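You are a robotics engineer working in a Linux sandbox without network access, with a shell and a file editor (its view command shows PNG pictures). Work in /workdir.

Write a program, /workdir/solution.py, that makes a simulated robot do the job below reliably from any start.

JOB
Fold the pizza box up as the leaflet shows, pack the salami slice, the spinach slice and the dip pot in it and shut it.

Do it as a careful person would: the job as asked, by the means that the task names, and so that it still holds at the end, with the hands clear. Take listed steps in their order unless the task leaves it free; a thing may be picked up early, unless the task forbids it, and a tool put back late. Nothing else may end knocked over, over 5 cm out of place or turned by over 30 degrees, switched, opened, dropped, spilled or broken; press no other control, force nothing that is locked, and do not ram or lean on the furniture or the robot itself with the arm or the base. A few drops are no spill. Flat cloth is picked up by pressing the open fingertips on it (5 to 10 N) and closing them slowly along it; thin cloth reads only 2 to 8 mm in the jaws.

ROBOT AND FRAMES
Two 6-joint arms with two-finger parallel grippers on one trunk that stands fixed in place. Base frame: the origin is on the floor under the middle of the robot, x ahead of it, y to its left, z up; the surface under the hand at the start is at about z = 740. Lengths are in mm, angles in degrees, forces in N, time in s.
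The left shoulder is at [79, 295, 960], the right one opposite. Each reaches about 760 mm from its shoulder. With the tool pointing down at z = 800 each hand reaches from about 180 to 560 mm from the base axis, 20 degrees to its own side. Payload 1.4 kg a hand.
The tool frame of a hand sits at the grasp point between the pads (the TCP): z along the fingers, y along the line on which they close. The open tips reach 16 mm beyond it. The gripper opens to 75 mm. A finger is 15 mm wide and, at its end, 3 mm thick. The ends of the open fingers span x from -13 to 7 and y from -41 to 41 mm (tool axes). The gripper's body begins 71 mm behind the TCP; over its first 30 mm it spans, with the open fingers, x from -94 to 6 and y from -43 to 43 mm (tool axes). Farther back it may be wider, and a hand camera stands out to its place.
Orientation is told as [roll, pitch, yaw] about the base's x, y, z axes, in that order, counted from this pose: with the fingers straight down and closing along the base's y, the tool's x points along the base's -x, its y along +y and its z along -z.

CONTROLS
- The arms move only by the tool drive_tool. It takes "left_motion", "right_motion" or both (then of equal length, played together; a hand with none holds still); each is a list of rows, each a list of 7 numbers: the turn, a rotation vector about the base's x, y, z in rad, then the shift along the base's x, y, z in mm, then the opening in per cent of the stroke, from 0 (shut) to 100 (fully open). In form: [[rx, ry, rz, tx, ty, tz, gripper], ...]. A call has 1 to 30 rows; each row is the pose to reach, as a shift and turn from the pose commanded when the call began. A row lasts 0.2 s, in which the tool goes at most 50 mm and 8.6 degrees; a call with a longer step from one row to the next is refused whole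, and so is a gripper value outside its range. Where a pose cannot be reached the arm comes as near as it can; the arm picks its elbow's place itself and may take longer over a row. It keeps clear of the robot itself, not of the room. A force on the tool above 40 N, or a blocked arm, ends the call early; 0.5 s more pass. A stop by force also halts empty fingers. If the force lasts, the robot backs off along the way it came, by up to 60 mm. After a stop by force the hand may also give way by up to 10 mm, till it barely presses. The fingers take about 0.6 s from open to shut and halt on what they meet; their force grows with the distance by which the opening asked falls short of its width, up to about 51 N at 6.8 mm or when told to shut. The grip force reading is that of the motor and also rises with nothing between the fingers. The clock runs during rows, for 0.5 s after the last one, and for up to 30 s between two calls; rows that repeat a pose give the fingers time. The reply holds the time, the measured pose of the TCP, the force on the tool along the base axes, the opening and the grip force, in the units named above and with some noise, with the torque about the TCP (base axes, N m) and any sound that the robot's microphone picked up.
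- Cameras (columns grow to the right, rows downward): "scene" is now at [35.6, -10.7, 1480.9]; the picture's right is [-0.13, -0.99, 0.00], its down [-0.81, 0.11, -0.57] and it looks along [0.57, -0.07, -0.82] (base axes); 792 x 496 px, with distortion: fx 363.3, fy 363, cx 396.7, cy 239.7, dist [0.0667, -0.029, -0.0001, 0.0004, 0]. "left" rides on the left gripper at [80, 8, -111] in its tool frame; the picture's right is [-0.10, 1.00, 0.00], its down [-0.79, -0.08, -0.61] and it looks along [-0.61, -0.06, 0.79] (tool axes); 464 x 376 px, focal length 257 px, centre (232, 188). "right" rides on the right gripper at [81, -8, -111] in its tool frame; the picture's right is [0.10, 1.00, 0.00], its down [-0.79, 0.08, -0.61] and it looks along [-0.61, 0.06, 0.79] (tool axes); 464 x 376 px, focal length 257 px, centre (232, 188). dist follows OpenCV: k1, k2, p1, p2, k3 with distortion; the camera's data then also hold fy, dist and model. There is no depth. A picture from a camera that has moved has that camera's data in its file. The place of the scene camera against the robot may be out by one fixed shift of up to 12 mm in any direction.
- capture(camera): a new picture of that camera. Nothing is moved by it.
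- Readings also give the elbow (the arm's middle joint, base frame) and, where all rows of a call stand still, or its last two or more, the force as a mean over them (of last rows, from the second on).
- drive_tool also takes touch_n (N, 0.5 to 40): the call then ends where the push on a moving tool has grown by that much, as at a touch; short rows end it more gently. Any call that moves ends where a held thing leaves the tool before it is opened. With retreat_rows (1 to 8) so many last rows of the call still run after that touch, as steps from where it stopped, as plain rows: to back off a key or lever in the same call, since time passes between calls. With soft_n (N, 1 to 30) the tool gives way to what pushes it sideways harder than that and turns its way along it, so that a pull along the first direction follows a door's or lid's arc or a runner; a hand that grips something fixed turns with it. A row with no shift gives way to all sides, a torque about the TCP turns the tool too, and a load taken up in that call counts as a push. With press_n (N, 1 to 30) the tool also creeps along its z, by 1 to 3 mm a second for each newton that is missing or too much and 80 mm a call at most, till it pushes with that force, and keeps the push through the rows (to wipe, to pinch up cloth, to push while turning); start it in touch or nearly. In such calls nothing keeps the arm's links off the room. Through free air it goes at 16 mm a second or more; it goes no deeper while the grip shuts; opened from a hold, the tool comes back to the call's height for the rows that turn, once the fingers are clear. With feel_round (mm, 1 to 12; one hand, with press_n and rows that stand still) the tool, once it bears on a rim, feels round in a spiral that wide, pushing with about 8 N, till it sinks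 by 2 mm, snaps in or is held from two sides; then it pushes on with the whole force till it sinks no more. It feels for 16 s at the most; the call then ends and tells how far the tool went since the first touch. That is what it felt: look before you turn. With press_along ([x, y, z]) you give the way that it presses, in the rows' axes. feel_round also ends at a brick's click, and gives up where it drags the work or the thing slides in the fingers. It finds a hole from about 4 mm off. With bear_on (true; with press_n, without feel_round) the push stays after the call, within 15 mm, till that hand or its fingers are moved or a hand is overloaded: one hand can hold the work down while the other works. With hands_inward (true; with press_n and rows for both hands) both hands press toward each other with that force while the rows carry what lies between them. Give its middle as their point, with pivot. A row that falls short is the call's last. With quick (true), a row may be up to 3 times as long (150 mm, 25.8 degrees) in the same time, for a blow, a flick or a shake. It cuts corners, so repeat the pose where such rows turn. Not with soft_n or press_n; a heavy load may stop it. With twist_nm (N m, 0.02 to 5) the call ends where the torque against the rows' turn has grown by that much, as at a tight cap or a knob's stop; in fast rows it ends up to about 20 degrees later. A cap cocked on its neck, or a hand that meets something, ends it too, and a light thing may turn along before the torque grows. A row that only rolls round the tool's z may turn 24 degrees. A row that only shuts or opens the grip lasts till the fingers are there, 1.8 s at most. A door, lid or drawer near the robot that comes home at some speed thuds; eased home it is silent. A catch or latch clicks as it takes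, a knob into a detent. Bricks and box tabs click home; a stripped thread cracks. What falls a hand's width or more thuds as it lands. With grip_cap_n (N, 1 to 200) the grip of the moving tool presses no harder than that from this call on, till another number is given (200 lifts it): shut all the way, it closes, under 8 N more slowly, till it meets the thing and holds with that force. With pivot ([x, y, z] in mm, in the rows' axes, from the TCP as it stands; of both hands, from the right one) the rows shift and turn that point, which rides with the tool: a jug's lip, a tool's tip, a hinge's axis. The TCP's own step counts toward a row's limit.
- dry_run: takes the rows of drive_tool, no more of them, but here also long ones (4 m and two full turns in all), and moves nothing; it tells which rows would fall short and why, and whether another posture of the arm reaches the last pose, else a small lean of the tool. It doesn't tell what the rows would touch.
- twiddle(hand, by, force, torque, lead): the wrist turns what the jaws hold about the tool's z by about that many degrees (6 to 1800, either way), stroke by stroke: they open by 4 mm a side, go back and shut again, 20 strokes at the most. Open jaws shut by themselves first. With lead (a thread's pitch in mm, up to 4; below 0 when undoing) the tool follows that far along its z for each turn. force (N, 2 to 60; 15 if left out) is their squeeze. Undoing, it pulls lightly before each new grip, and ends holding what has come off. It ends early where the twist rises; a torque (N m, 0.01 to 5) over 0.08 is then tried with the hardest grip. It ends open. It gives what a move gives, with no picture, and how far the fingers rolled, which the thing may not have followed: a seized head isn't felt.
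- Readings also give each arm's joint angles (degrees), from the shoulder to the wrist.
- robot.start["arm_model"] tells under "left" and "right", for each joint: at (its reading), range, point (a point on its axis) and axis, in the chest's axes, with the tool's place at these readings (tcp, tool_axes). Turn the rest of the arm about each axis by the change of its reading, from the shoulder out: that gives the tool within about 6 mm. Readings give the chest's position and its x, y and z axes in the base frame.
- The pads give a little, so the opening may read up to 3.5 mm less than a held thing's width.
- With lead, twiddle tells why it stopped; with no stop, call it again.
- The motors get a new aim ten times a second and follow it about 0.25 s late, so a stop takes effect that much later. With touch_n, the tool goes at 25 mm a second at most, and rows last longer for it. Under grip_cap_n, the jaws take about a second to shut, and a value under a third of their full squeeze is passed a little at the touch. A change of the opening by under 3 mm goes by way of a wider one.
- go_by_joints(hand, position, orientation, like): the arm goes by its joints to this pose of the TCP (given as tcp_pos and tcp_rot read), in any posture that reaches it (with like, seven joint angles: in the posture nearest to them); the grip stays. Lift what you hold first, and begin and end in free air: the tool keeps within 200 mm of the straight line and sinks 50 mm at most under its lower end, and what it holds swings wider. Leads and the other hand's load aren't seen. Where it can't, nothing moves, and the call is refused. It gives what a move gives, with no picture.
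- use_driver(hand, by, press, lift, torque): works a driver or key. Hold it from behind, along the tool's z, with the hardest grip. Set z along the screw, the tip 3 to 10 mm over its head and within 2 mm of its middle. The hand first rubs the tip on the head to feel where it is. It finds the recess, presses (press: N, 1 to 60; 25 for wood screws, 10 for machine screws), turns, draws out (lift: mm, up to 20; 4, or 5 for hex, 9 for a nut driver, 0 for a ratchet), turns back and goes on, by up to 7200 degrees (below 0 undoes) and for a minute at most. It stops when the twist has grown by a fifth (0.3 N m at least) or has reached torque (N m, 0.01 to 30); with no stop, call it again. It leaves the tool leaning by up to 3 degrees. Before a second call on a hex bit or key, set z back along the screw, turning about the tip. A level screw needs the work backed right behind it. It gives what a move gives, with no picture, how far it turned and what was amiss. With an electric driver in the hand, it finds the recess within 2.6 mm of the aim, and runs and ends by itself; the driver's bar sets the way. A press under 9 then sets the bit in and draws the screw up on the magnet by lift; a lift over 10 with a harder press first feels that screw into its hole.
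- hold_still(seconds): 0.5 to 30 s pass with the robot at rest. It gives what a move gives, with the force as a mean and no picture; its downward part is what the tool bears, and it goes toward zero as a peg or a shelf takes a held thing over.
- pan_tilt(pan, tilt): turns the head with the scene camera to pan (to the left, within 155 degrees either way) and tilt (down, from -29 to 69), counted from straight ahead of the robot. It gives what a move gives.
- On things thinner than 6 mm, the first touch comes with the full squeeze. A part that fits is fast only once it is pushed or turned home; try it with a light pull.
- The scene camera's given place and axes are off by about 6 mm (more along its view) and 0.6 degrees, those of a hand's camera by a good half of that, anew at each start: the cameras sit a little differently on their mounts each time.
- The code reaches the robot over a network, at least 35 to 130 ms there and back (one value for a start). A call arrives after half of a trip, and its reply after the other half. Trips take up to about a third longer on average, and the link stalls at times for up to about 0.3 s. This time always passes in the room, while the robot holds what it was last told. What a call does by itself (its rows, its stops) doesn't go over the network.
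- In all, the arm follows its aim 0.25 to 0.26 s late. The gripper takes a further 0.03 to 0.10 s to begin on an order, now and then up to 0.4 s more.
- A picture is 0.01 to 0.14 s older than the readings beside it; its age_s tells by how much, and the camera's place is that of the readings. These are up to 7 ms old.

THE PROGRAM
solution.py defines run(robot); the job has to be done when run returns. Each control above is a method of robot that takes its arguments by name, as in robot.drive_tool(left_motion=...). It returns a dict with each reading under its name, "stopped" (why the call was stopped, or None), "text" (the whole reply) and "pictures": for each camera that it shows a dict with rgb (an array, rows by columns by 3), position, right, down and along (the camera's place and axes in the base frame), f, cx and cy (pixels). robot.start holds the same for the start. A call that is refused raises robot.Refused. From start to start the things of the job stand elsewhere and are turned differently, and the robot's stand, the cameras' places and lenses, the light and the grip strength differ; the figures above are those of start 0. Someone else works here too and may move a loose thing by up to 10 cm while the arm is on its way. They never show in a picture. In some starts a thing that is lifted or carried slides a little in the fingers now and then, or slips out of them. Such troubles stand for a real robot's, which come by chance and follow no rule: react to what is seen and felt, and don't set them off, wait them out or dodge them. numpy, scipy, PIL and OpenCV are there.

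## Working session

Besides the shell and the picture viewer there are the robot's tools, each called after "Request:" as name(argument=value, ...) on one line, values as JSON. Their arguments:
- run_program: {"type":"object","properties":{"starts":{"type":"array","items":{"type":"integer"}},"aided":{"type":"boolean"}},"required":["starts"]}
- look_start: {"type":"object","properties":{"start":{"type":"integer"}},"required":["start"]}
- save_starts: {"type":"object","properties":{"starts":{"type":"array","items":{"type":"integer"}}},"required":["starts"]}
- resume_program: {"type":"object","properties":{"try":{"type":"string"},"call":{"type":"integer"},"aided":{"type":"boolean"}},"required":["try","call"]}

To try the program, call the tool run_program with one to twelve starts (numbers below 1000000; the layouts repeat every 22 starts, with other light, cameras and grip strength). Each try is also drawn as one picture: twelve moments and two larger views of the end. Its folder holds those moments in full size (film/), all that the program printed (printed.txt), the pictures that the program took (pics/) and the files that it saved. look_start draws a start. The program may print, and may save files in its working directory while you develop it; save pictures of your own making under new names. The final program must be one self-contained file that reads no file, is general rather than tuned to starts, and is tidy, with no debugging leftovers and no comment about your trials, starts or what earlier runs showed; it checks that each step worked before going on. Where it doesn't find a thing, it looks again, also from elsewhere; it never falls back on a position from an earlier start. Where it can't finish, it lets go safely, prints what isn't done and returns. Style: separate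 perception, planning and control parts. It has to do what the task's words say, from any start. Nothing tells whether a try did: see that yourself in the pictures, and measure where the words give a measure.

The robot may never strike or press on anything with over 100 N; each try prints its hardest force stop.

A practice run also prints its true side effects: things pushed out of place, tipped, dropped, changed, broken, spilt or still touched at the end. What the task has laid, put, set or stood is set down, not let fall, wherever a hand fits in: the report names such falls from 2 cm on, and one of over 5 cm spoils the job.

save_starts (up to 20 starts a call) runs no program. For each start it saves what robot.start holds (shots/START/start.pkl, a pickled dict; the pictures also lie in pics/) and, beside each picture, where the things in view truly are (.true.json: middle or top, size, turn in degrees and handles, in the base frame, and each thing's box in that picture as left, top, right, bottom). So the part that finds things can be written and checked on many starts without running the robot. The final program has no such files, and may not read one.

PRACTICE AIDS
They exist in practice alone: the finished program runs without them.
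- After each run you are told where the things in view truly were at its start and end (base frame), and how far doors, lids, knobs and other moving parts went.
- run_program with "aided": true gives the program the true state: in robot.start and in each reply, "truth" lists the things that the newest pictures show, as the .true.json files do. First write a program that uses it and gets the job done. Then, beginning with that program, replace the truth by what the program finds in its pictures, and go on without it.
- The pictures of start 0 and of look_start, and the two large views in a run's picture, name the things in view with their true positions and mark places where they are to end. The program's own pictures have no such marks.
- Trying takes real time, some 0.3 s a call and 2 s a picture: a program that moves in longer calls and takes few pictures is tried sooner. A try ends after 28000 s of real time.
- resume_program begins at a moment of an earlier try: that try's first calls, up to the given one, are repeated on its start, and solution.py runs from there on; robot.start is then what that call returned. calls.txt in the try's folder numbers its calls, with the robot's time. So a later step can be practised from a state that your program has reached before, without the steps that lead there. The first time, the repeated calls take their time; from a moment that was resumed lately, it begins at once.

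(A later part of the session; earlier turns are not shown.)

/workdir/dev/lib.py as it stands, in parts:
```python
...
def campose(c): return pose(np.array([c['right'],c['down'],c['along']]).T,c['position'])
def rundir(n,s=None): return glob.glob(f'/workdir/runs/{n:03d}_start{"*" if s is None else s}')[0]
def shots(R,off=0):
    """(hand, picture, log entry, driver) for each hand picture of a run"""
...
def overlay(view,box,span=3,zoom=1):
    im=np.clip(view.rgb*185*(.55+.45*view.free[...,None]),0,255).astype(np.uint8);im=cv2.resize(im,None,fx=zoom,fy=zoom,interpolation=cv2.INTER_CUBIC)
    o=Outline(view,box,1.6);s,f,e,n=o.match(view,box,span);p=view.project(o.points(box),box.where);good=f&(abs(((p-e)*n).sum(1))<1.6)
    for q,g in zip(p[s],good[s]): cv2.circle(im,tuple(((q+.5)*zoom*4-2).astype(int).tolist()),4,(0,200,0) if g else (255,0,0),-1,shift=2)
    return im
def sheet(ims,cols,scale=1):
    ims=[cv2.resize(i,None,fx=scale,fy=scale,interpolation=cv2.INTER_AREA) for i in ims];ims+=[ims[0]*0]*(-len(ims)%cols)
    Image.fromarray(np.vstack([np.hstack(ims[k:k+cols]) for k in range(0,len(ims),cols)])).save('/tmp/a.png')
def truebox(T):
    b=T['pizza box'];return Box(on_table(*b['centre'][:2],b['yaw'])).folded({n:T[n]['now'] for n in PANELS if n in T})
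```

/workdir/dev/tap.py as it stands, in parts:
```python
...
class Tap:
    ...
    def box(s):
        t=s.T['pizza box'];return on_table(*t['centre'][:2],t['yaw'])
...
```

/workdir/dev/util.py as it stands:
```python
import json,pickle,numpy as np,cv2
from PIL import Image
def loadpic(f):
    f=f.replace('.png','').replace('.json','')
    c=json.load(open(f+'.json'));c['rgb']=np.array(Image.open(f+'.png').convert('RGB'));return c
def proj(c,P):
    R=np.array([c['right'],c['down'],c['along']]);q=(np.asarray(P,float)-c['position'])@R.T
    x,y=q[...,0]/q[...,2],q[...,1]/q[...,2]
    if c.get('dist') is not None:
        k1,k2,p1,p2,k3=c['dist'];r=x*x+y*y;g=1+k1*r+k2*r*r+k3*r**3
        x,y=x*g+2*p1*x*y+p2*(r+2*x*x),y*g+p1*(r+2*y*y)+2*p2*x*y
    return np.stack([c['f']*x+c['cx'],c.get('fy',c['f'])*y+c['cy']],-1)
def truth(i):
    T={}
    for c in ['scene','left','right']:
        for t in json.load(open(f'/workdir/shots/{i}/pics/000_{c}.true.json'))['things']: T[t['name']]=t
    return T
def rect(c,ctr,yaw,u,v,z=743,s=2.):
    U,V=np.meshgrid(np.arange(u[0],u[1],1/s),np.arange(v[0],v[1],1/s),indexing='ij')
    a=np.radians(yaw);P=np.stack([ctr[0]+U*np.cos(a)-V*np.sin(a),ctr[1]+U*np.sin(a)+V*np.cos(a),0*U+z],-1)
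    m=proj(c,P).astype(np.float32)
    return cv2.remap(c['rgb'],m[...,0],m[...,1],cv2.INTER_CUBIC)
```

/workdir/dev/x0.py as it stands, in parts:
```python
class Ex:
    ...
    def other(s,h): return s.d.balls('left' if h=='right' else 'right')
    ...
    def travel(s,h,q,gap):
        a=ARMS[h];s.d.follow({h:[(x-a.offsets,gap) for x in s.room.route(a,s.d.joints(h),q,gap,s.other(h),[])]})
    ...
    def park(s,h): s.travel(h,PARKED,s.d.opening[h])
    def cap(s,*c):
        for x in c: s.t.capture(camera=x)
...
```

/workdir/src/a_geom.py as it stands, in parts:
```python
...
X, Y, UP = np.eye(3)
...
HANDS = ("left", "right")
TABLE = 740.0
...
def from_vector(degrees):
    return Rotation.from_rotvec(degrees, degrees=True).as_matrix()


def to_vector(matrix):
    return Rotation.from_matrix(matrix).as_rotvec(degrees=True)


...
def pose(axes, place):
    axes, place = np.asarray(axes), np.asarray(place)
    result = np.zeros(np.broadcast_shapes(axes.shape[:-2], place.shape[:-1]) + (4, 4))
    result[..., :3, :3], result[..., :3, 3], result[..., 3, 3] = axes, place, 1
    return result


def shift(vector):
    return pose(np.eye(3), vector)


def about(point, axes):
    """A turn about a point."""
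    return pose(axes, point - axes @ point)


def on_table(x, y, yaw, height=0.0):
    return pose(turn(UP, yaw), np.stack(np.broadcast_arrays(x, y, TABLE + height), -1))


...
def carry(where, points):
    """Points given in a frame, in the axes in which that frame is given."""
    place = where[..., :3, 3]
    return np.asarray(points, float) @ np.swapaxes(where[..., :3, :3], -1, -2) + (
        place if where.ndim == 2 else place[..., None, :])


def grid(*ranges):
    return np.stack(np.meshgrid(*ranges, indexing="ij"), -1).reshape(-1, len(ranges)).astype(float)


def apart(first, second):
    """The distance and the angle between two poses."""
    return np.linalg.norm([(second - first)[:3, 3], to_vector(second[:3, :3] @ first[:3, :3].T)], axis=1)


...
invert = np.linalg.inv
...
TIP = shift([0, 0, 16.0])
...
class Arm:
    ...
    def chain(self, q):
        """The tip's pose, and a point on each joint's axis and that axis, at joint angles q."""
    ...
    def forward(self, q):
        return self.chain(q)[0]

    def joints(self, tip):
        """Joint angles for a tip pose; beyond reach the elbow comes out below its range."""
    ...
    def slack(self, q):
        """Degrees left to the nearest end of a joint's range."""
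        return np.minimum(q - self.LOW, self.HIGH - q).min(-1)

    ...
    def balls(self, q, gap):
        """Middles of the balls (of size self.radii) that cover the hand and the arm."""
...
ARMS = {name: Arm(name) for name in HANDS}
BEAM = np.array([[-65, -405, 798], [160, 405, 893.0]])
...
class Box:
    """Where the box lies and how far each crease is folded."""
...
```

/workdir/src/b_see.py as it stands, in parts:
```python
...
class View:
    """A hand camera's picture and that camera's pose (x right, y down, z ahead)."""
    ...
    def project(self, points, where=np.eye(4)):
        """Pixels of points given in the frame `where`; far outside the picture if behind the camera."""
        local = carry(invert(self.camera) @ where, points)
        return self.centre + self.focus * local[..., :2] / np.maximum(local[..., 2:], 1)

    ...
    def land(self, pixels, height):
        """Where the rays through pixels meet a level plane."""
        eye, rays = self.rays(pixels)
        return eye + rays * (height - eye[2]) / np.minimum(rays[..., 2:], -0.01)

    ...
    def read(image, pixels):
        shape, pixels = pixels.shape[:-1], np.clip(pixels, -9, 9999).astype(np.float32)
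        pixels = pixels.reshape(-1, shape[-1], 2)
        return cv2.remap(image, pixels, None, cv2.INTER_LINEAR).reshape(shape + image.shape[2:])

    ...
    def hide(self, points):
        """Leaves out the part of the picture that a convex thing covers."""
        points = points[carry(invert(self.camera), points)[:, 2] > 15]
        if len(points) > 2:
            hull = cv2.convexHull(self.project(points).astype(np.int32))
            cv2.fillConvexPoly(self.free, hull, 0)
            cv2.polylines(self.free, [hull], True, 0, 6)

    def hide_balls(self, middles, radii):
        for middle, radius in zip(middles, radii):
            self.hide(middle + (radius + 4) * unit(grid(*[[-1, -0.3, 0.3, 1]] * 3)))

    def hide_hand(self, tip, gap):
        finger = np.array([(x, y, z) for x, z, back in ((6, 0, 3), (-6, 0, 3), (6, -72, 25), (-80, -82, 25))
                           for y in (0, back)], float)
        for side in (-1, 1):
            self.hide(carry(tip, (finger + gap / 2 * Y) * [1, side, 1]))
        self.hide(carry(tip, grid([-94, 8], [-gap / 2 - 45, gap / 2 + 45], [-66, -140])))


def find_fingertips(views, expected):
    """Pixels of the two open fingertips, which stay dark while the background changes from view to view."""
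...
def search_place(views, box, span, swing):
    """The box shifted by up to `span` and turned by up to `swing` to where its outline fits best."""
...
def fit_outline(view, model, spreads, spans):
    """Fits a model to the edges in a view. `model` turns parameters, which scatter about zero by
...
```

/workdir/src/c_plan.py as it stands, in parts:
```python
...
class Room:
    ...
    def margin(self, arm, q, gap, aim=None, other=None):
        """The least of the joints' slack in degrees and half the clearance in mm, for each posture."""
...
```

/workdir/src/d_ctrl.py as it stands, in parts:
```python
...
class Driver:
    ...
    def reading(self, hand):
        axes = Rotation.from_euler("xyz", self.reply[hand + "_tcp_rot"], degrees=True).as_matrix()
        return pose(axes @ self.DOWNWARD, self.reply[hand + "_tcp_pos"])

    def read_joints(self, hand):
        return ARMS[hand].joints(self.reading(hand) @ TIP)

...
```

```bash
cd /workdir/dev; cat > s2.py <<'E'
from lib import *
ims=[]
for i in range(6):
    S=shots(rundir(50,i))
    for h in HANDS:
        V=[View(c,invert(d.reading(h)@TIP)@campose(c)) for hh,c,e,d in S if hh==h];v=V[1]
        ref=np.array([[4,-39.5,-1.5],[4,39.5,-1.5]])
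        px=find_fingertips(V,v.project(ref));c0=v.camera.copy()
        def f(x): v.camera=shift(x)@c0;return (v.project(ref)-px).ravel()
        r=least_squares(f,np.zeros(3));print(i,h,r.x,f(r.x))
        B=np.max([x.rgb for x in V],0)
        for s,p in zip((-1,1),px):
            g=p+grid(*[np.arange(-15,15,.2)]*2)[:,::-1].reshape(150,150,2)+[0,6];im=np.clip(View.read(B,g)*185,0,255).astype(np.uint8)
            P=v.project(np.array([(6,37.5*s,0),(6,40.5*s,0),(6,37.5*s,0),(-6,37.5*s,0)]))
            cv2.polylines(im,[((P-p+[15,9])*5).astype(np.int32)],False,(255,0,0));cv2.circle(im,(75,45),2,(0,255,0),-1);ims.append(im)
sheet(ims,8)
E
python3 s2.py
```

```text
0 left [-2.24  4.56  3.62] [ 0.01  0.06 -0.   -0.06]
0 right [-4.05  4.85  5.21] [-0.03  0.31  0.03 -0.32]
1 left [-7.91 -1.56  7.  ] [-0.06 -0.69  0.06  0.66]
1 right [ 4.93  0.26 -4.71] [ 0.03 -0.4  -0.03  0.41]
2 left [-4.78 -3.17  5.22] [-0.03 -0.37  0.03  0.36]
2 right [ 2.45 -1.12 -5.01] [ 0.01 -0.1  -0.01  0.1 ]
3 left [-3.17  2.02  2.25] [-0.04 -0.48  0.04  0.46]
3 right [-0.86 -0.33 -2.57] [ 0.02 -0.25 -0.02  0.26]
4 left [-7.51 -0.98  0.97] [ 0.    0.01 -0.   -0.01]
4 right [ 5.6   0.52 -6.33] [-0.01  0.18  0.02 -0.19]
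5 left [ 6.13 -0.47 -1.72] [-0.02 -0.22  0.02  0.22]
5 right [ 0.79 -0.86 -0.41] [-0.02  0.18  0.02 -0.19]
```

View /tmp/a.png

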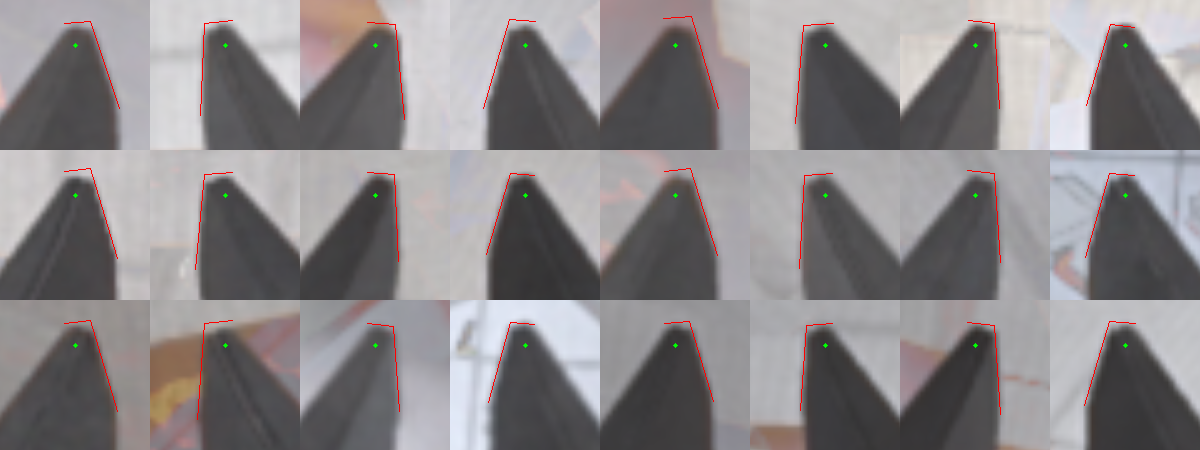

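```bash
cd /workdir/dev; cat > s3.py <<'E'
from lib import *
REF=np.array([[4,-39.5,-1.5],[4,39.5,-1.5]])
def views(R):
    S=shots(R);out=[]
    for h in HANDS:
        SS=[x for x in S if x[0]==h]
        V=[View(c,invert(d.reading(h)@TIP)@campose(c)) for hh,c,e,d in SS];v=V[1]
        px=find_fingertips(V,v.project(REF));c0=v.camera.copy()
        def f(x): v.camera=shift(x)@c0;return (v.project(REF)-px).ravel()
        mount=shift(least_squares(f,np.zeros(3)).x)@c0
        for v,(_,c,e,d) in list(zip(V,SS))[1:]:
            tip=d.tip(h);v.camera=tip@mount;v.hide_hand(tip,75);o='left' if h=='right' else 'right'
            v.hide_balls(d.balls(o),ARMS[o].radii);v.hide(grid(*[np.linspace(a,b,9) for a,b in BEAM.T]))
            v.q=d.read_joints(h);v.h=h;v.mount=mount;out.append(v)
    return out,S[-1][2]['T']
if __name__=='__main__':
  D={};ims=[]
  for i in map(int,sys.argv[1:]):
    V,T=views(rundir(50,i));tb=truebox(T);t0=time.time()
    b=search_place(V[:3],Box(on_table(350,130,50)),200,60);print(i,'coarse',apart(b.where,tb.where),round(time.time()-t0,1));D[i]=[]
    for v in V:
        t0=time.time();b1=search_place([v],b,50,8);c0=v.camera.copy();p=v.land(v.centre,TABLE)
        model=lambda x:(shift(x[:3])@about(p,from_vector(x[3:]))@c0,b1)
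        x,S,n=fit_outline(v,model,np.array([10,10,15,4,4,4.]),(12,6,3));n=np.sum(list(n.values()),0)
        print(' ',v.h[0],n,x.round(1),np.sqrt(np.diag(np.linalg.inv(S+np.eye(6)*.01))),round(time.time()-t0,1))
        D[i].append(dict(h=v.h,q=v.q,mount=v.mount,rel=invert(b1.where)@v.camera,S=S,p=carry(invert(b1.where),p),R=b1.where[:3,:3],true=tb.where,n=n));ims.append(overlay(v,b1))
  sheet(ims[:8],4,.8);pickle.dump(D,open('/tmp/D.pkl','wb'))
E
python3 s3.py 2
```

```text
2 coarse [18.02  0.78] 1.3
  l [243 241] [-4.6  9.5 10.5  0.8 -2.2  1.1] [1.24 1.05 2.02 0.4  0.45 0.14] 1.0
  l [431 427] [-0.3  0.6  0.4  0.5 -1.6  0.1] [0.38 0.34 0.71 0.4  0.28 0.06] 1.0
  l [289 287] [-6.1 -5.7 13.4  0.9 -2.6 -1.2] [0.52 0.5  0.9  0.25 0.29 0.16] 0.9
  l [126 126] [ 2.3  8.   5.8  0.9 -0.7  1.1] [6.56 1.35 7.01 0.87 1.67 0.78] 1.0
  r [314 302] [  7.1  -1.9 -19.5  -2.    1.1  -0.4] [0.82 0.47 0.82 0.24 0.29 0.21] 0.8
  r [248 242] [  6.4  12.4 -27.8  -0.4   1.   -0.8] [2.14 3.77 6.46 0.75 0.47 0.48] 0.7
  r [302 293] [  0.5  -0.4 -13.3  -2.    1.6  -0.6] [0.46 0.6  1.73 0.72 0.67 0.16] 1.0
  r [226 221] [  7.5   7.5 -16.5  -0.6   2.1  -0.2] [1.96 1.86 2.51 0.5  0.81 0.25] 0.9
```

View /tmp/a.png

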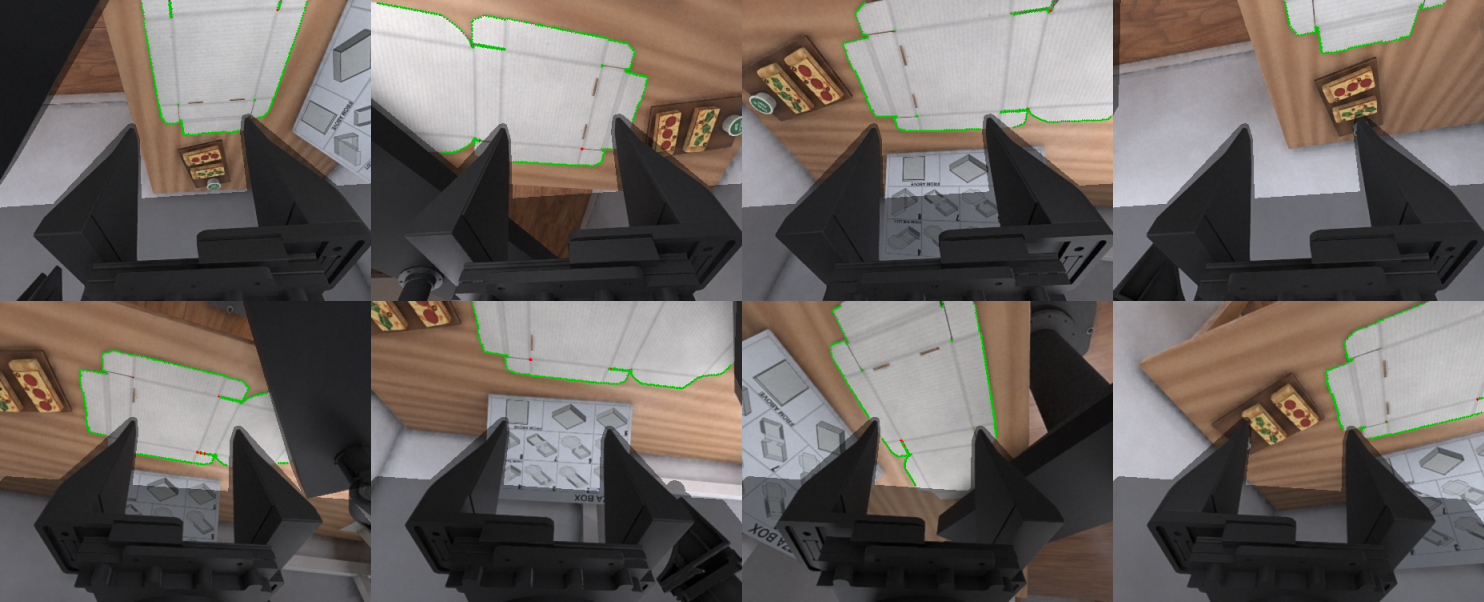

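```bash
cd /workdir/dev; python3 s3.py 0 1 2 3 4 5 6 7 8 9 10 | awk '{if($2=="coarse")printf "\n%s",$0; else {split($0,a,"]");printf "%s]",a[1]}}'; cp /tmp/D.pkl D50.pkl
cat > s4.py <<'E'
from lib import *
D=pickle.load(open('D50.pkl','rb'))
def err(v,cam,B):
    """pose error in the fit's parameters"""
    M=invert(B)@cam@invert(v['rel']);return np.r_[v['R']@(carry(M,v['p'])-v['p']),v['R']@to_vector(M[:3,:3])]
for i,V in D.items():
  for h in HANDS:
    W=[v for v in V if v['h']==h and v['n'][1]>.8*v['n'][0] and v['n'][1]>100];A=ARMS[h]
    for v in W: v['L']=np.linalg.cholesky(v['S']+1e-6*np.eye(6)).T
    def res(x): return np.r_[np.concatenate([v['L']@err(v,A.forward(v['q']+x[:6])@pose(from_vector(x[6:9]),x[9:12])@v['mount'],v['true']) for v in W]),x[:6]/3,x[6:9]/.4,x[9:]/1]
    r=least_squares(res,np.zeros(12));print(i,h[0],r.x.round(1),(res(r.x)[:-12].reshape(-1,6)**2).sum(1).round())
E
python3 s4.py
```

```text
0 coarse [8.05 2.78] 1.4  l [192 188]  l [318 312]  l [285 276]  l [0 0]  r [241 236]  r [250 240]  r [285 274]  r [136 135]
1 coarse [21.59  0.67] 1.0  l [226 223]  l [322 305]  l [10 10]  r [195 193]  r [235  23]  r [320 311]  r [196 196]
2 coarse [18.02  0.78] 1.1  l [243 241]  l [431 427]  l [289 287]  l [126 126]  r [314 302]  r [248 242]  r [302 293]  r [226 221]
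3 coarse [23.28  0.56] 1.0  l [182 179]  l [225 221]  l [285 275]  l [0 0]  r [259 247]  r [233 225]  r [295 279]  r [160 145]
4 coarse [19.52  0.67] 1.2  l [180 178]  l [339 329]  l [205 201]  l [40 40]  r [261 231]  r [174 161]  r [357 330]  r [150 147]
5 coarse [22.94  2.11] 1.2  l [208 206]  l [373 363]  l [374 361]  l [90 90]  r [295 279]  r [241 232]  r [353 342]  r [138 136]
6 coarse [36.52  3.33] 1.4  l [200 199]  l [248 247]  l [268 267]  l [3 3]  r [245 228]  r [247 237]  r [295 266]  r [165 163]
7 coarse [32.77  0.78] 1.0  l [200 197]  l [337 323]  l [320 298]  l [59 59]  r [238 221]  r [230 219]  r [284 251]  r [128 125]
8 coarse [33.93  1.11] 0.9  l [233 230]  l [276 265]  l [359 321]  r [313 263]  r [271 227]  r [322 292]  r [176 173]
9 coarse [19.52  0.56] 1.0  l [249 246]  l [367 363]  l [294 278]  l [77 77]  r [344 291]  r [308 283]  r [278 244]  r [140 139]
10 coarse [16.27  1.67] 1.3  l [192 189]  l [409 373]  l [309 264]  l [68 68]  r [277 274]  r [239 231]  r [319 317]  r [237 236]0 l [ 0.1  0.6 -0.5  0.6 -1.1 -2.3 -0.3 -0.2 -0.1 -0.9  0.9 -0.3] [3. 6. 7.]
0 r [-0.   2.  -4.2  4.2  0.3 -0.6 -0.1  0.9  0.2  0.7 -1.8  0.3] [40. 66.  7. 87.]
1 l [ 1.4  1.  -1.   0.1  2.4  0.6 -0.3 -0.   0.1 -0.9 -0.6  0.1] [3. 3.]
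1 r [ 0.6 -1.   0.3  3.1  1.6 -1.1 -0.8  2.   0.4 -2.5 -3.4 -0.1] [178.  65.  72.]
2 l [-0.1  0.7 -1.4 -0.   0.8  0.  -0.1 -0.2  0.1  0.2 -0.7 -1.5] [24. 17. 31. 28.]
2 r [-0.   1.9 -3.8  4.6  0.8  1.1 -0.1  1.   0.  -2.6 -0.1  0.9] [228. 113.  37. 287.]
3 l [ 0.8  1.8 -1.1  1.8  2.  -0.3  0.  -0.2 -0.3 -1.6  2.6  0.3] [37. 15. 19.]
3 r [-0.2 -0.1  0.8 -3.2 -2.6 -1.6 -0.4 -0.7 -0.2  3.1  1.6  0.1] [30. 11. 50. 33.]
4 l [-0.2  0.   0.4  1.8  0.6  1.   0.  -0.2 -0.2 -1.2  1.2  0.3] [63. 32. 23.]
4 r [ 0.   0.6 -0.8 -1.9 -1.5  1.3  0.1 -0.7 -0.3  2.6  2.2  0.1] [85. 10. 87. 60.]
5 l [-0.7  0.6 -0.3  1.9 -0.5  0.7  0.6  0.2 -0.2 -1.4  1.2  0.5] [74. 39.  9.]
5 r [-0.2 -0.5  0.6 -1.4 -1.   0.8  0.1 -0.2 -0.3  1.6  2.8  0.1] [29.  3. 33. 19.]
6 l [ 1.7  0.2 -0.3 -0.5  3.  -0.6 -0.3 -0.5  0.1 -0.3 -0.6 -0.3] [6. 8. 4.]
6 r [-0.6  0.4 -1.8  3.8 -0.  -3.5 -1.   0.9  0.5 -3.3 -4.9  1.6] [400. 256.  32. 350.]
7 l [-0.8  1.2 -0.3  2.3 -0.9  0.   0.2  0.1 -0.3 -1.9  2.5  0.2] [106.  41.  23.]
7 r [ 1.2  0.9 -2.3  0.7  1.9 -0.2  0.6  0.4 -0.1  0.5  0.8  0. ] [ 6. 37. 14. 22.]
8 l [ 1.4 -3.   3.2 -4.2 -1.   0.  -0.4 -0.3  0.3  2.6 -2.5 -0.9] [95. 35. 31.]
8 r [ 0.3  1.1 -2.4  2.4  1.1  0.2  0.5 -0.  -0.1 -0.9  0.9  0.6] [ 65.  67.  10. 102.]
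9 l [-0.2  1.  -1.1  2.3  0.2  0.8  0.   0.2 -0.2 -0.1  1.4  1.4] [40. 39. 12.]
9 r [ 0.2  3.3 -6.5  7.2  2.8  1.2  0.1  1.4  0.1 -3.1 -1.   0.7] [189. 181.  68. 309.]
10 l [ 0.7 -0.8  0.8 -1.6 -0.6  1.1 -0.  -0.3  0.1  1.  -1.3 -0.1] [17.  4. 12.]
10 r [-0.   2.1 -4.6  4.7  1.  -3.2  0.1  1.4  0.1 -3.7 -1.3  0.3] [258. 176.  33. 298.]
```

```bash
cd /workdir/dev; cat > s4.py <<'E'
from lib import *
D=pickle.load(open('D50.pkl','rb'))
def err(v,cam,B):
    M=invert(B)@cam@invert(v['rel']);return np.r_[v['R']@(carry(M,v['p'])-v['p']),v['R']@to_vector(M[:3,:3])]
def go(name,sj,sr,st,sbr,sbt,ss,show=0):
  tot=[];X_=[]
  for i,V in D.items():
    for h in HANDS:
      W=[v for v in V if v['h']==h and v['n'][1]>.8*v['n'][0] and v['n'][1]>100];A=ARMS[h]
      for v in W: v['L']=np.linalg.cholesky(v['S']+1e-6*np.eye(6)).T
      sp=np.r_[[sj]*6,[sr]*3,[st]*3,[sbr]*3,[sbt]*3,[ss]*6]
      def res(y):
        x=y*sp;return np.r_[np.concatenate([v['L']@err(v,shift(x[15:18])@about(A.base,from_vector(x[12:15]))@A.forward(v['q']+x[:6]+x[18:]*(v['q']-[30,10,80,80,90,0])/100)@pose(from_vector(x[6:9]),x[9:12])@v['mount'],v['true']) for v in W]),y]
      r=least_squares(res,np.zeros(24));c=(res(r.x)[:-24].reshape(-1,6)**2).sum(1);tot.append([c.sum(),r.x@r.x])
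      if show: print(i,h[0],(r.x*sp)[sp>0].round(1),c.round())
  print(name,np.mean(tot,0))
go('joints',2,.4,1,0,0,0)
go('tool only',0,3,10,0,0,0,1)
go('joints+tool',2,3,10,0,0,0,1)
go('joints+base',2,.4,1,2,10,0)
go('joints+scale',2,.4,1,0,0,3)
E
python3 s4.py
```

```text
joints [246.15  18.24]
0 l [ 0.9 -1.6  0.6  4.5  1.6  4.7] [ 414. 1210. 1996.]
0 r [ 1.4  2.9 -0.8  0.5  9.  -6.2] [534. 161. 884. 413.]
1 l [ 0.3 -2.1  1.6  5.9 12.  -5.9] [ 775. 1432.]
1 r [ 0.5  0.6 -1.3 14.9 14.3 36.6] [1819.  925.  144.]
2 l [ 0.6 -2.3  1.1 14.7 10.2 -9.3] [ 318. 2573. 2906.  656.]
2 r [ 2.8  2.9  1.2  7.7 21.1 -4. ] [1443.  581. 3398. 1673.]
3 l [ -0.2   2.4   2.4  -5.3   8.7 -19.9] [2923. 4994. 3258.]
3 r [ -4.4  -1.4  -1.8 -12.2 -24.2 -22.4] [1636. 1722. 2235.  702.]
4 l [  0.8   6.7   0.6 -32.5  10.4 -14.7] [2826. 5326. 4230.]
4 r [ -5.9  -2.9   1.5  -7.4 -33.7   9.8] [1951.  391. 3816. 2863.]
5 l [  1.6   2.3  -1.8 -11.7   4.6  -3.5] [2356. 3383. 5528.]
5 r [ -2.7  -1.8   0.7  -1.  -13.9   1.4] [ 833.  206. 1324.  603.]
6 l [-0.8 -4.6  3.8 23.8  7.4 -2.2] [ 960. 1358. 2385.]
6 r [-1.5  0.9 -3.  11.1 -5.4 18.3] [1234. 1231. 1787.  598.]
7 l [ 2.3  0.  -1.5 -2.1  8.9  4.5] [4155. 5180. 7401.]
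7 r [ 1.1 -1.  -1.1  1.7 -4.1  0.3] [310.  99. 757.  21.]
8 l [ 3.8 -8.3  0.3 44.5 14.5  3.8] [ 3277. 11909.  9870.]
8 r [ 2.5  0.6 -0.1  3.  12.  -2. ] [509. 175. 825. 266.]
9 l [ -1.2   2.4  -1.7 -11.7  -8.6  -3. ] [2428. 2353. 4977.]
9 r [ 4.1  3.6  0.8 13.2 12.2 -7.4] [ 3783.   903. 10432.  1021.]
10 l [ 0.5 -6.3 -2.1 26.1 -5.2 16.4] [ 915. 3754. 3359.]
10 r [ 2.7  3.1 -3.3 -0.4 10.6  1.3] [1242.  560. 1864.  922.]
tool only [7735.36    8.29]
0 l [-0.   0.5  0.2 -0.  -1.1 -0.8 -0.2 -0.1  1.6 -1.5  2.3 -3.1] [2. 6. 5.]
0 r [ 0.   1.9 -4.3  4.3  0.4 -0.2 -0.2  0.9 -0.2  0.7 -3.2  1.1] [34. 73.  6. 85.]
1 l [ 1.8  0.1 -0.1 -0.2  2.6  0.3 -0.6  0.1 -0.5 -2.5 -2.9  2.4] [1. 1.]
1 r [ 0.8 -1.9  2.1  2.1  2.  -0.4 -1.4  2.6 -0.3 -6.6 -8.  -5.3] [132.  82.  64.]
2 l [-0.2  0.6  0.5 -1.9  0.9 -0.  -0.2 -0.3  0.1  0.9 -1.8 -9.3] [26. 16. 27. 17.]
2 r [-0.1  1.8 -6.7  7.3  0.8  0.3 -0.2  1.5  0.7 -4.6  0.6 13.6] [212. 116.  44. 259.]
3 l [ 1.2  2.  -2.3  2.8  2.2  0.   0.2 -0.1 -0.3 -2.4  4.1  4.4] [31. 14. 18.]
3 r [-0.2  0.4 -3.1  0.2 -2.6 -0.5 -0.3 -1.  -1.2  6.4  1.7 14.6] [18.  9. 48. 30.]
4 l [-0.  -0.2 -0.2  2.6  0.6  0.3  0.3  0.1 -0.8 -2.5  2.7  3.9] [56. 35. 21.]
4 r [-0.   1.  -2.8 -0.3 -1.5  0.5  0.4 -1.1  0.7  5.5  4.9  6.5] [54. 19. 92. 60.]
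5 l [-0.2  0.7 -1.8  3.3 -0.2  0.3  0.9  0.4 -0.9 -2.4  2.7  6.3] [63. 37. 11.]
5 r [-0.2 -0.3 -1.5  0.4 -1.1  0.3  0.4 -0.3  0.2  3.   5.4  7.9] [15.  2. 31. 25.]
6 l [ 1.5  0.1  0.9 -1.6  2.8 -0.3 -0.4 -0.5  0.7 -0.3 -0.9 -4.8] [5. 6. 4.]
6 r [-0.6  0.6 -7.7  9.   0.1 -1.1 -1.4  1.5 -1.9 -5.5 -8.7 25.4] [352. 265.  25. 302.]
7 l [-0.3  1.3 -1.5  3.4 -0.5  0.1  0.6  0.4 -0.6 -3.3  4.7  4.2] [91. 43. 23.]
7 r [ 1.2  0.8 -2.2  0.6  1.9 -0.   0.7  0.4 -0.2  0.4  1.8 -0.2] [ 6. 31. 16. 25.]
8 l [  0.6  -2.5   5.1  -6.5  -1.5  -0.1  -0.9  -0.5   0.7   4.2  -5.3 -11.8] [66. 25. 37.]
8 r [ 0.3  1.1 -4.6  4.3  1.1  0.   0.5  0.2 -0.  -1.2  1.7  9.5] [63. 59. 10. 99.]
9 l [ 0.5  1.2 -3.8  4.7  0.6  0.4  0.3  0.2 -1.2 -0.5  2.4 12.2] [28. 27. 10.]
9 r [ 0.1  3.  -7.8  8.5  2.7  0.4  0.   2.   0.8 -5.6 -0.3  7.1] [163. 202.  75. 283.]
10 l [ 0.5 -0.9  1.2 -2.1 -0.7  0.3 -0.2 -0.4 -0.5  1.5 -3.2 -1.6] [13.  3. 14.]
10 r [-0.1  1.8 -4.8  5.1  1.  -1.1  0.1  1.9 -2.2 -6.4 -3.3  2.8] [252. 195.  33. 268.]
joints+tool [228.16  10.58]
joints+base [7.98 8.59]
joints+scale [65.15 33.28]
```

```bash
cd /workdir/dev; sed -i '/^go(/d' s4.py; cat >> s4.py <<'E'
go('joints+base',2,.4,1,2,10,0,1)
go('joints+baserot',2,.4,1,2,0,0)
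go('joints+basetr',2,.4,1,0,10,0)
go('base only',0,.4,1,2,10,0)
E
python3 s4.py
```

```text
0 l [ 0.2  2.3 -0.5  0.2 -1.1 -1.9 -0.2 -0.2 -0.  -0.8  0.6 -0.2 -0.8 -1.  -0.2 -0.3  4.3  2. ] [1. 4. 6.]
0 r [  0.2   1.3  -3.3   4.2   0.1  -0.    0.    0.2   0.    1.8  -0.4  -0.6  -0.   -1.1   0.2   5.8  -1.2 -12.2] [3. 5. 1. 1.]
1 l [ 0.1  0.7 -1.  -0.5  1.3 -0.6 -0.1  0.1  0.  -0.  -0.2 -0.   1.5 -0.3 -0.1 -4.   0.   1.8] [1. 1.]
1 r [ 0.1 -0.8  2.3  3.1  0.7 -2.  -0.2  0.2 -0.1  0.3  0.2 -0.   0.6 -0.9  0.1 19.4  3.7 -5.3] [2. 1. 2.]
2 l [-0.2  3.  -2.6  0.3  0.6 -0.4  0.1 -0.   0.  -0.2  0.  -0.2 -0.2 -2.4  0.2 -7.5 -0.8 -5.3] [4. 1. 3. 5.]
2 r [  0.2   0.6  -2.2   5.1   0.4   0.9  -0.4  -0.3  -0.    0.8   0.3  -0.4   0.3  -1.1   0.2  14.4   0.2 -15.8] [2. 4. 1. 2.]
3 l [ 0.7  2.2 -0.1  1.7  1.1  0.8 -0.3 -0.2  0.  -0.6 -0.4 -0.1 -0.5 -1.1 -0.7 10.3  5.6  2. ] [3. 0. 2.]
3 r [ -0.4   0.5  -1.6  -2.2  -2.7  -1.6  -0.3  -0.   -0.1   0.1   0.4   0.1  -0.   -0.7  -0.4 -15.3  -1.9 -10.8] [1. 2. 1. 3.]
4 l [ 0.6  1.7  0.5  2.3 -0.1  2.5  0.1 -0.2 -0.1 -0.5 -0.2 -0.  -0.9 -1.2 -0.6 12.4 10.3  0.2] [3. 0. 1.]
4 r [ -0.5   0.3  -2.7  -1.3  -1.5   0.7  -0.1   0.1   0.    0.4   0.1  -0.1  -0.7  -0.5  -0.5 -19.1   1.7  -7.3] [2. 5. 1. 3.]
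5 l [ 0.5  1.9  0.2  2.1 -1.3  2.5  0.5  0.1 -0.   0.1 -0.6 -0.1 -0.5 -1.9 -0.5 11.6  9.7 -1.4] [4. 1. 1.]
5 r [ -0.4   0.   -0.8  -0.9  -0.8   0.4  -0.3   0.2  -0.1   0.4   0.6  -0.   -0.   -0.8  -0.4 -12.8   2.5  -6.1] [0. 3. 1. 2.]
6 l [ 0.9  1.4 -0.8 -0.2  3.3 -0.7 -0.3 -0.5  0.1 -0.1 -0.5 -0.1 -1.2 -0.4 -0.9 -0.3  0.5  0.1] [3. 3. 5.]
6 r [  0.5   1.6  -1.3   4.1  -0.1  -1.8  -0.4  -0.4  -0.    0.3  -0.3  -0.3   0.9  -1.6   0.5  18.3  -2.8 -13.5] [8. 2. 1. 2.]
7 l [ 0.5  1.4  0.7  2.7 -1.5  2.2  0.   0.1 -0.  -0.2 -0.4 -0.  -0.7 -1.4 -0.5 15.5  9.6 -1.6] [4. 1. 3.]
7 r [  0.3   0.8  -2.    0.9   2.   -0.5   0.2   0.1   0.    0.6  -0.5  -0.2   0.2  -1.2   0.3  -6.    5.6 -10.1] [1. 6. 1. 1.]
8 l [  0.3   1.1  -2.3  -2.1  -0.8  -1.   -0.1   0.1   0.   -0.4   0.   -0.1  -0.5  -0.7  -0.3 -15.2   3.   -6.9] [5. 2. 3.]
8 r [  0.1   1.   -1.6   2.5   1.1  -0.1   0.   -0.5   0.   -0.2  -0.4  -0.2   0.5  -1.5   0.1   1.3   3.4 -12.2] [2. 5. 1. 1.]
9 l [ 0.4  1.6  0.2  1.7 -0.8  2.   0.   0.2 -0.1  0.1  0.2 -0.1  0.2 -1.6 -0.4  8.6  6.6  0.6] [1. 1. 1.]
9 r [  0.5   1.1  -2.3   6.1   2.4   1.4  -0.4  -0.1   0.2   0.5  -0.9  -0.5   0.1  -1.2   0.5  16.4   2.8 -12.1] [2. 3. 0. 0.]
10 l [ 0.4  1.6 -1.6 -0.9 -0.6  1.1  0.2 -0.2  0.   0.  -0.5 -0.1 -0.5 -0.8 -0.4 -6.1  4.7 -3.3] [3. 1. 4.]
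10 r [  0.2   1.1  -2.9   4.9   0.7  -2.9  -0.   -0.1  -0.1   0.   -0.4  -0.3   0.1  -1.6   0.2  11.7   2.8 -17.3] [2. 9. 1. 0.]
joints+base [7.98 8.59]
joints+baserot [56.84 17.07]
joints+basetr [25.22 12.35]
base only [460.17  69.83]
```

```bash
cd /workdir/dev; cat > s5.py <<'E'
from lib import *
D=pickle.load(open('D50.pkl','rb'))
def err(v,cam,B):
    M=invert(B)@cam@invert(v['rel']);return np.r_[v['R']@(carry(M,v['p'])-v['p']),v['R']@to_vector(M[:3,:3])]
def grav(A,q):
    tip,P,a=A.chain(q);c=carry(tip,[-44,0,-130]);tq=lambda j,p:np.cross(p-P[j],-UP)@a[j]/100
    return np.array([0,tq(1,P[2])*1.2+tq(1,P[3])*.8+tq(1,c)*1,tq(2,P[3])*.8+tq(2,c),tq(3,c),tq(4,c),0])
J={}
for i,V in D.items():
    for h in HANDS:
      W=[v for v in V if v['h']==h and v['n'][1]>.8*v['n'][0] and v['n'][1]>100];A=ARMS[h]
      for v in W: v['L']=np.linalg.cholesky(v['S']+1e-6*np.eye(6)).T
      def res(x): return np.concatenate([v['L']@err(v,shift(x[12:15])@A.forward(v['q']+x[:6]+x[15:21]*grav(A,v['q']))@pose(from_vector(x[6:9]),x[9:12])@v['mount'],v['true']) for v in W])
      sp=np.r_[[2]*6,[.4]*3,[1]*3,[10]*3,[.1]*6];r=least_squares(lambda x:np.r_[res(x),x/sp],np.zeros(21));j=r.jac[:-21];J[i,h]=(j,res(r.x)-j@r.x)
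def em(sp,it=300,fixmean=[]):
    mu=np.zeros(21);sp=np.array(sp,float)
    for _ in range(it):
        H=np.eye(21)*1e-2;g=np.zeros(21)
        for k in fixmean: H[k,k]=1e9
        for j,r in J.values():
            C=np.linalg.inv(np.eye(len(r))*.5+j*sp**2@j.T);H+=j.T@C@j;g-=j.T@C@r
        mu=np.linalg.solve(H,g);Xs=[];Vs=[];ll=0
        for j,r in J.values():
            K=np.eye(len(r))*.5+j*sp**2@j.T;C=np.linalg.inv(K);e=r+j@mu;Xs.append(-sp**2*(j.T@C@e));Vs.append(sp**2-sp**4*np.diag(j.T@C@j));ll+=e@C@e+np.linalg.slogdet(K)[1]
        sp=np.sqrt(np.mean(np.square(Xs),0)+np.mean(Vs,0))
    print('ll',round(ll),'\nmu',mu,'\nsp',sp);return mu+np.array(Xs)
Xs=em(sp,fixmean=[0,1,2,3,4,5,6,7,8])
for k,x in zip(J,Xs):
    A=ARMS[k[1]];q=A.joints(pose(np.diag([-1.,1,-1]),[350,A.side*150,780]));print(k[0],k[1][0],x[[0,1,2,3,4,5,12,13,14]].round(1),x[16:19],(A.forward(q+x[:6])-A.forward(q))[:3,3]+x[12:15])
E
python3 s5.py
```

```text
ll 2003 
mu [  0.     0.     0.     0.     0.    -0.    -0.    -0.    -0.     0.55   0.45  28.26   4.05   1.35 -14.69   0.    -0.07  -2.34  -0.27   5.19   0.  ] 
sp [ 0.72  1.59  1.36 10.66  1.49  1.53  0.29  0.34  0.1   0.42  0.21  3.72 12.72  5.16  1.06  0.1   0.07  0.05  0.61  1.07  0.1 ]
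0 l [  0.2   1.4  -0.4  10.4  -1.   -2.    2.3  -1.2 -14.5] [ 0.04 -2.34 -0.59] [-42.39  15.96  -8.23]
0 r [  0.7   0.9   0.8  10.8   0.6  -0.   10.6   1.4 -14.9] [-0.09 -2.34  0.05] [-41.03 -20.23  -8.59]
1 l [  0.4   2.3  -0.9   9.3   2.5  -0.6  -6.8  -6.1 -14.5] [ 0.   -2.34 -0.33] [-42.51  16.8  -13.61]
1 r [ -0.1  -0.6   2.   13.5   0.5  -2.5  23.7   8.4 -15.1] [-0.05 -2.33 -0.23] [-39.4  -24.04   0.53]
2 l [ -0.5   2.   -1.6   9.1   1.7  -0.7  -9.   -9.7 -14.5] [-0.01 -2.35  0.72] [-37.34  12.28 -11.01]
2 r [  0.4   0.2   1.5  12.1   0.7   0.7  17.9   3.8 -15. ] [-0.06 -2.33 -0.65] [-39.94 -22.25  -4.7 ]
3 l [  0.8   2.2  -0.7  12.2   1.5   0.2   9.7  -3.1 -14.6] [-0.04 -2.34  0.05] [-40.19  20.17  -9.38]
3 r [ -0.7   0.5   1.2   5.9  -2.4  -1.8 -11.8  -0.6 -14.7] [-0.06 -2.33 -1.02] [-46.23 -12.88 -13.79]
4 l [  0.6   1.8  -0.4  12.4   0.2   2.    9.9   2.9 -14.8] [-0.04 -2.34  0.12] [-43.14  22.8   -7.57]
4 r [ -0.7   1.4   0.3   6.2  -0.8   0.8 -16.1   2.  -14.4] [-0.15 -2.34 -0.41] [-46.42 -11.94 -15.92]
5 l [  0.4   1.9  -0.5  12.2  -0.5   2.    9.    1.8 -14.7] [-0.08 -2.34  0.3 ] [-43.26  19.82  -7.83]
5 r [ -0.6   0.5   1.    7.8  -0.3   0.3 -10.    5.1 -14.5] [-0.11 -2.33 -1.14] [-48.54 -14.11 -11.17]
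6 l [  0.9   2.1  -0.8   9.1   2.9  -1.5  -3.2  -5.7 -14.5] [-0.05 -2.34 -0.15] [-39.07  16.92 -13.73]
6 r [  1.1   0.3   1.6  12.1   0.2  -2.1  25.    2.2 -15.1] [-0.07 -2.32 -0.86] [-36.44 -22.31  -5.24]
7 l [  0.4   1.5   0.3  12.6  -1.    1.6  13.5   1.7 -14.8] [-0.06 -2.34  0.09] [-44.47  21.07  -6.59]
7 r [  0.9   0.3   0.9   9.    2.5  -0.5  -0.5   9.3 -14.7] [-0.12 -2.34 -0.38] [-41.89 -13.62  -9.11]
8 l [  0.5   1.3  -0.8   6.3  -0.6  -1.2 -15.6  -0.4 -14.6] [-0.02 -2.34 -0.16] [-41.8    7.34 -12.87]
8 r [  0.4   0.2   1.3  10.7   1.7  -0.2   7.1   8.6 -14.8] [-0.13 -2.34 -0.43] [-43.3  -17.83  -6.8 ]
9 l [  0.5   2.2  -0.9  12.2   0.2   1.8   6.9  -0.3 -14.5] [-0.05 -2.34 -0.17] [-42.8   18.62  -8.25]
9 r [  1.1   1.8   0.2  13.8   2.7   1.5  20.1   5.6 -14.4] [-0.13 -2.34 -0.5 ] [-39.02 -23.85  -6.12]
10 l [  0.4   1.8  -0.9   8.4  -0.3   0.6  -7.1  -1.5 -14.6] [-0.06 -2.34  0.05] [-41.35  10.31 -12.67]
10 r [  0.9   0.6   1.   12.2   1.4  -2.9  20.    6.  -15.1] [-0.17 -2.34 -0.2 ] [-36.67 -22.28  -5.41]
```

```bash
cd /workdir/dev; cat > s6.py <<'E'
from lib import *
for i in (1,3,6,8):
  for h,c,e,d in shots(rundir(50,i))[2::3]:
    print(i,h[0],np.array(d.reply[h+'_joint angles']),d.read_joints(h),np.array(d.reply[h+'_elbow'])-ARMS[h].chain(d.read_joints(h))[1][2],d.reply['chest position'])
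E
python3 s6.py; sed -i 's/H=np.eye(21)\*1e-2;/H=np.diag(np.r_[[1]*9,[1]*3,[.01]*3,[10]*6]*1.);/' s5.py; python3 s5.py
```

```text
1 l [40.  -5.   0.  89.8 83.1 89.9  0.4] [40.05 -4.97 89.82 83.15 89.99  0.44] [ 0.21  0.14 -0.01] [0.1, 0.1, 960.0]
1 r [55.  11.7  0.  75.1 82.  89.9  0.1] [54.96 11.69 75.05 82.06 89.91  0.06] [-0.09 -0.17  0.58] [0.1, 0.1, 960.0]
1 r [19.9 22.4  0.  63.9 80.2 89.6 -0.4] [19.93 22.29 64.03 80.08 89.61 -0.36] [ 0.06  0.05 -0.37] [0.1, 0.1, 960.0]
3 l [40.3 -4.9  0.  90.8 82.5 90.   0.3] [40.33 -4.9  90.77 82.53 90.07  0.32] [-0.07  0.26 -0.04] [-0.3, 0.0, 960.1]
3 l [47.9 27.5  0.  52.7 79.6 90.   0.2] [47.84 27.35 52.85 79.5  89.98  0.23] [ 0.17 -0.46 -0.59] [-0.3, 0.0, 960.1]
3 r [ 42.   31.8   0.   52.9  82.1  84.9 -70.1] [ 41.94  31.95  52.72  82.25  84.91 -70.13] [-0.91  0.27 -0.  ] [-0.3, 0.0, 960.1]
6 l [40.  -4.5  0.  89.9 83.  89.9  0.2] [40.01 -4.47 89.85 83.02 89.94  0.2 ] [-0.66 -0.47 -0.2 ] [0.1, -0.0, 960.0]
6 l [48.  27.8  0.  52.1 80.  90.1  0. ] [47.98 27.87 51.97 80.15 90.09 -0.02] [-0.01  0.55  0.73] [0.1, -0.0, 960.0]
6 r [ 42.   31.6   0.   53.1  82.   84.9 -69.9] [ 42.    31.63  53.08  81.97  84.95 -69.83] [ 0.16 -0.02  0.21] [0.1, -0.0, 960.0]
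8 l [40.  -4.7  0.  89.9 82.7 90.1  0.3] [39.9  -4.74 89.83 82.71 90.04  0.19] [ 0.38 -0.05  0.  ] [0.1, -0.0, 960.1]
8 r [54.9 12.   0.  74.9 82.  89.9  0.1] [54.89 11.96 74.89 82.05 89.82  0.09] [-0.06 -0.01 -0.07] [0.1, -0.0, 960.1]
8 r [20.2 22.2  0.  64.1 79.7 89.9  0. ] [20.19 22.14 64.1  79.76 89.9  -0.01] [-0.14 -0.14  0.46] [0.1, -0.0, 960.1]
ll 2065 
mu [  0.     0.     0.     0.     0.    -0.    -0.    -0.    -0.     0.07   0.66   0.87   2.39   4.15 -19.28   0.    -0.12  -1.63  -0.06   0.43   0.  ] 
sp [ 0.65  2.59  0.23  7.61  1.47  1.53  0.37  0.34  0.1   0.74  0.12 14.92 13.69  3.27  2.2   0.1   0.01  0.13  0.44  1.2   0.1 ]
0 l [ -0.2   4.    0.    4.9  -1.3  -2.5  -5.    4.6 -19.2] [-0.12 -1.6  -0.28] [-37.71  18.11 -33.92]
0 r [  0.8   0.7   0.    8.8   0.7   0.1  11.6   1.8 -20.1] [-0.12 -1.66  0.15] [-26.57 -13.68 -14.32]
1 l [  0.    5.   -0.    3.4   2.2  -1.  -12.7   1.6 -18.6] [-0.12 -1.66 -0.07] [-38.37  21.42 -40.73]
1 r [  0.1  -0.4   0.   11.9   0.8  -2.3  23.5   8.4 -20.2] [-0.12 -1.58 -0.01] [-22.34 -16.5   -4.79]
2 l [ -0.7   3.7  -0.    3.3   1.4  -0.9 -13.2  -3.1 -19.2] [-0.12 -1.66  0.48] [-34.04  15.91 -34.94]
2 r [  0.5   0.3   0.   10.4   0.9   0.8  18.5   3.8 -20.2] [-0.12 -1.62 -0.36] [-23.92 -15.27 -10.4 ]
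3 l [  0.6   3.9  -0.    7.    1.2  -0.    5.1   3.4 -19.7] [-0.12 -1.63  0.13] [-34.19  22.16 -31.53]
3 r [ -0.7   0.7   0.    3.8  -2.2  -1.8 -11.9   0.6 -18.4] [-0.12 -1.62 -0.5 ] [-30.4   -5.65 -17.74]
4 l [  0.3   2.8   0.    8.1  -0.    1.6   6.7   6.2 -20.4] [-0.12 -1.6   0.14] [-34.57  21.87 -25.51]
4 r [ -0.7   0.7   0.    3.6  -0.8   0.8 -15.1   1.9 -18.2] [-0.12 -1.64 -0.25] [-31.13  -5.69 -18.37]
5 l [  0.3   2.6  -0.    8.   -0.7   1.9   6.6   5.4 -20. ] [-0.12 -1.64  0.33] [-34.68  18.3  -23.75]
5 r [ -0.5  -0.    0.    5.8  -0.2   0.4  -9.    5.2 -17.8] [-0.12 -1.61 -0.69] [-31.4   -6.96 -12.48]
6 l [  0.7   3.9   0.    3.5   2.6  -1.7  -6.1   2.2 -19.9] [-0.12 -1.59  0.05] [-30.69  19.43 -37.11]
6 r [  1.1   0.2   0.   10.5   0.4  -2.1  25.5   3.  -20.1] [-0.12 -1.59 -0.44] [-19.19 -14.26  -9.19]
7 l [  0.2   2.6   0.    8.8  -1.2   1.4   9.9   5.4 -20.5] [-0.12 -1.59  0.16] [-34.65  18.99 -22.92]
7 r [  0.9  -0.3   0.    7.1   2.6  -0.5   0.5   9.5 -18.8] [-0.12 -1.67 -0.07] [-26.11  -6.77 -11.06]
8 l [  0.1   3.3  -0.    0.9  -1.   -1.6 -20.7   4.2 -19.4] [-0.12 -1.65  0.03] [-35.69   8.23 -35.59]
8 r [  0.5  -0.5  -0.    9.4   1.7  -0.1   8.3   8.5 -18.4] [-0.12 -1.7  -0.13] [-26.77 -10.95  -6.64]
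9 l [  0.3   3.4  -0.    7.3  -0.    1.6   3.3   4.6 -19.1] [-0.12 -1.65  0.08] [-36.58  19.33 -27.81]
9 r [  1.2   1.2   0.   11.4   2.8   1.5  20.9   5.3 -17.7] [-0.12 -1.7  -0.33] [-26.74 -18.74 -10.77]
10 l [  0.1   3.3  -0.    3.2  -0.6   0.4 -10.9   3.1 -19.3] [-0.12 -1.65  0.09] [-34.64  10.74 -33.17]
10 r [  0.8  -0.5  -0.   10.9   1.4  -2.9  21.    6.  -20. ] [-0.12 -1.75  0.07] [-21.21 -15.65  -5.93]
```

```bash
cd /workdir/dev; cat > x6.py <<'E'
def main(t):
    e=Ex(t);d=e.d
    for a in ARMS.values(): a.offsets=np.zeros(6)
    L=t.T['leaflet'];e.room.leaflet=on_table(*L['centre'][:2],L['yaw'])@shift([0,-96,0]);B=t.box();rng=np.random.default_rng(1)
    e.park('right')
    for h in HANDS:
        A=ARMS[h];q=rng.uniform([-20,-30,35,0,45,-110],[90,70,160,85,135,110],(200000,6));T=A.forward(q)
        eye=carry(T,[[80,0,-127]])[:,0];ray=T[:,:3,:3]@[-.25,0,.97];p=carry(invert(B),eye+ray*((TABLE-eye[:,2])/ray[:,2])[:,None])
        ok=(T[:,2,3]>830)&(T[:,2,3]<960)&(abs(p[:,0])<70)&(p[:,1]>-120)&(p[:,1]<150)&(ray[:,2]<-.6);q=q[ok];q=q[e.room.margin(A,q,75,other=e.other(h))>=np.minimum(A.slack(q),15)]
        S=[q[0]]
        for _ in range(13): S.append(q[np.argmax(np.linalg.norm((q[:,None]-S)*[1.5,1,1,1,1,.5],axis=-1).min(1))])
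        for x in sorted(S,key=lambda x:x[5]): e.travel(h,x,75);t.hold_still(seconds=.5);e.cap(h)
        e.park(h)
E
./mk x0 x6; python3 mock.py 2; python3 mock.py 9;python3 mock.py 5; python3 mock.py 8
```

```text
mock doneTraceback (most recent call last):
  File "/workdir/dev/mock.py", line 26, in <module>
    os.chdir('/tmp');G={'__name__':'__main__'};exec(open('/workdir/solution.py').read(),G);G['run'](Mock(st))
                                                                                           ~~~~~~~~^^^^^^^^^^
  File "<string>", line 843, in run
  File "<string>", line 935, in main
KeyError: 'leaflet'
Traceback (most recent call last):
  File "/workdir/dev/mock.py", line 26, in <module>
    os.chdir('/tmp');G={'__name__':'__main__'};exec(open('/workdir/solution.py').read(),G);G['run'](Mock(st))
                                                                                           ~~~~~~~~^^^^^^^^^^
  File "<string>", line 843, in run
  File "<string>", line 935, in main
KeyError: 'leaflet'
Traceback (most recent call last):
  File "/workdir/dev/mock.py", line 26, in <module>
    os.chdir('/tmp');G={'__name__':'__main__'};exec(open('/workdir/solution.py').read(),G);G['run'](Mock(st))
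                                                                                           ~~~~~~~~^^^^^^^^^^
  File "<string>", line 843, in run
  File "<string>", line 935, in main
KeyError: 'leaflet'
```

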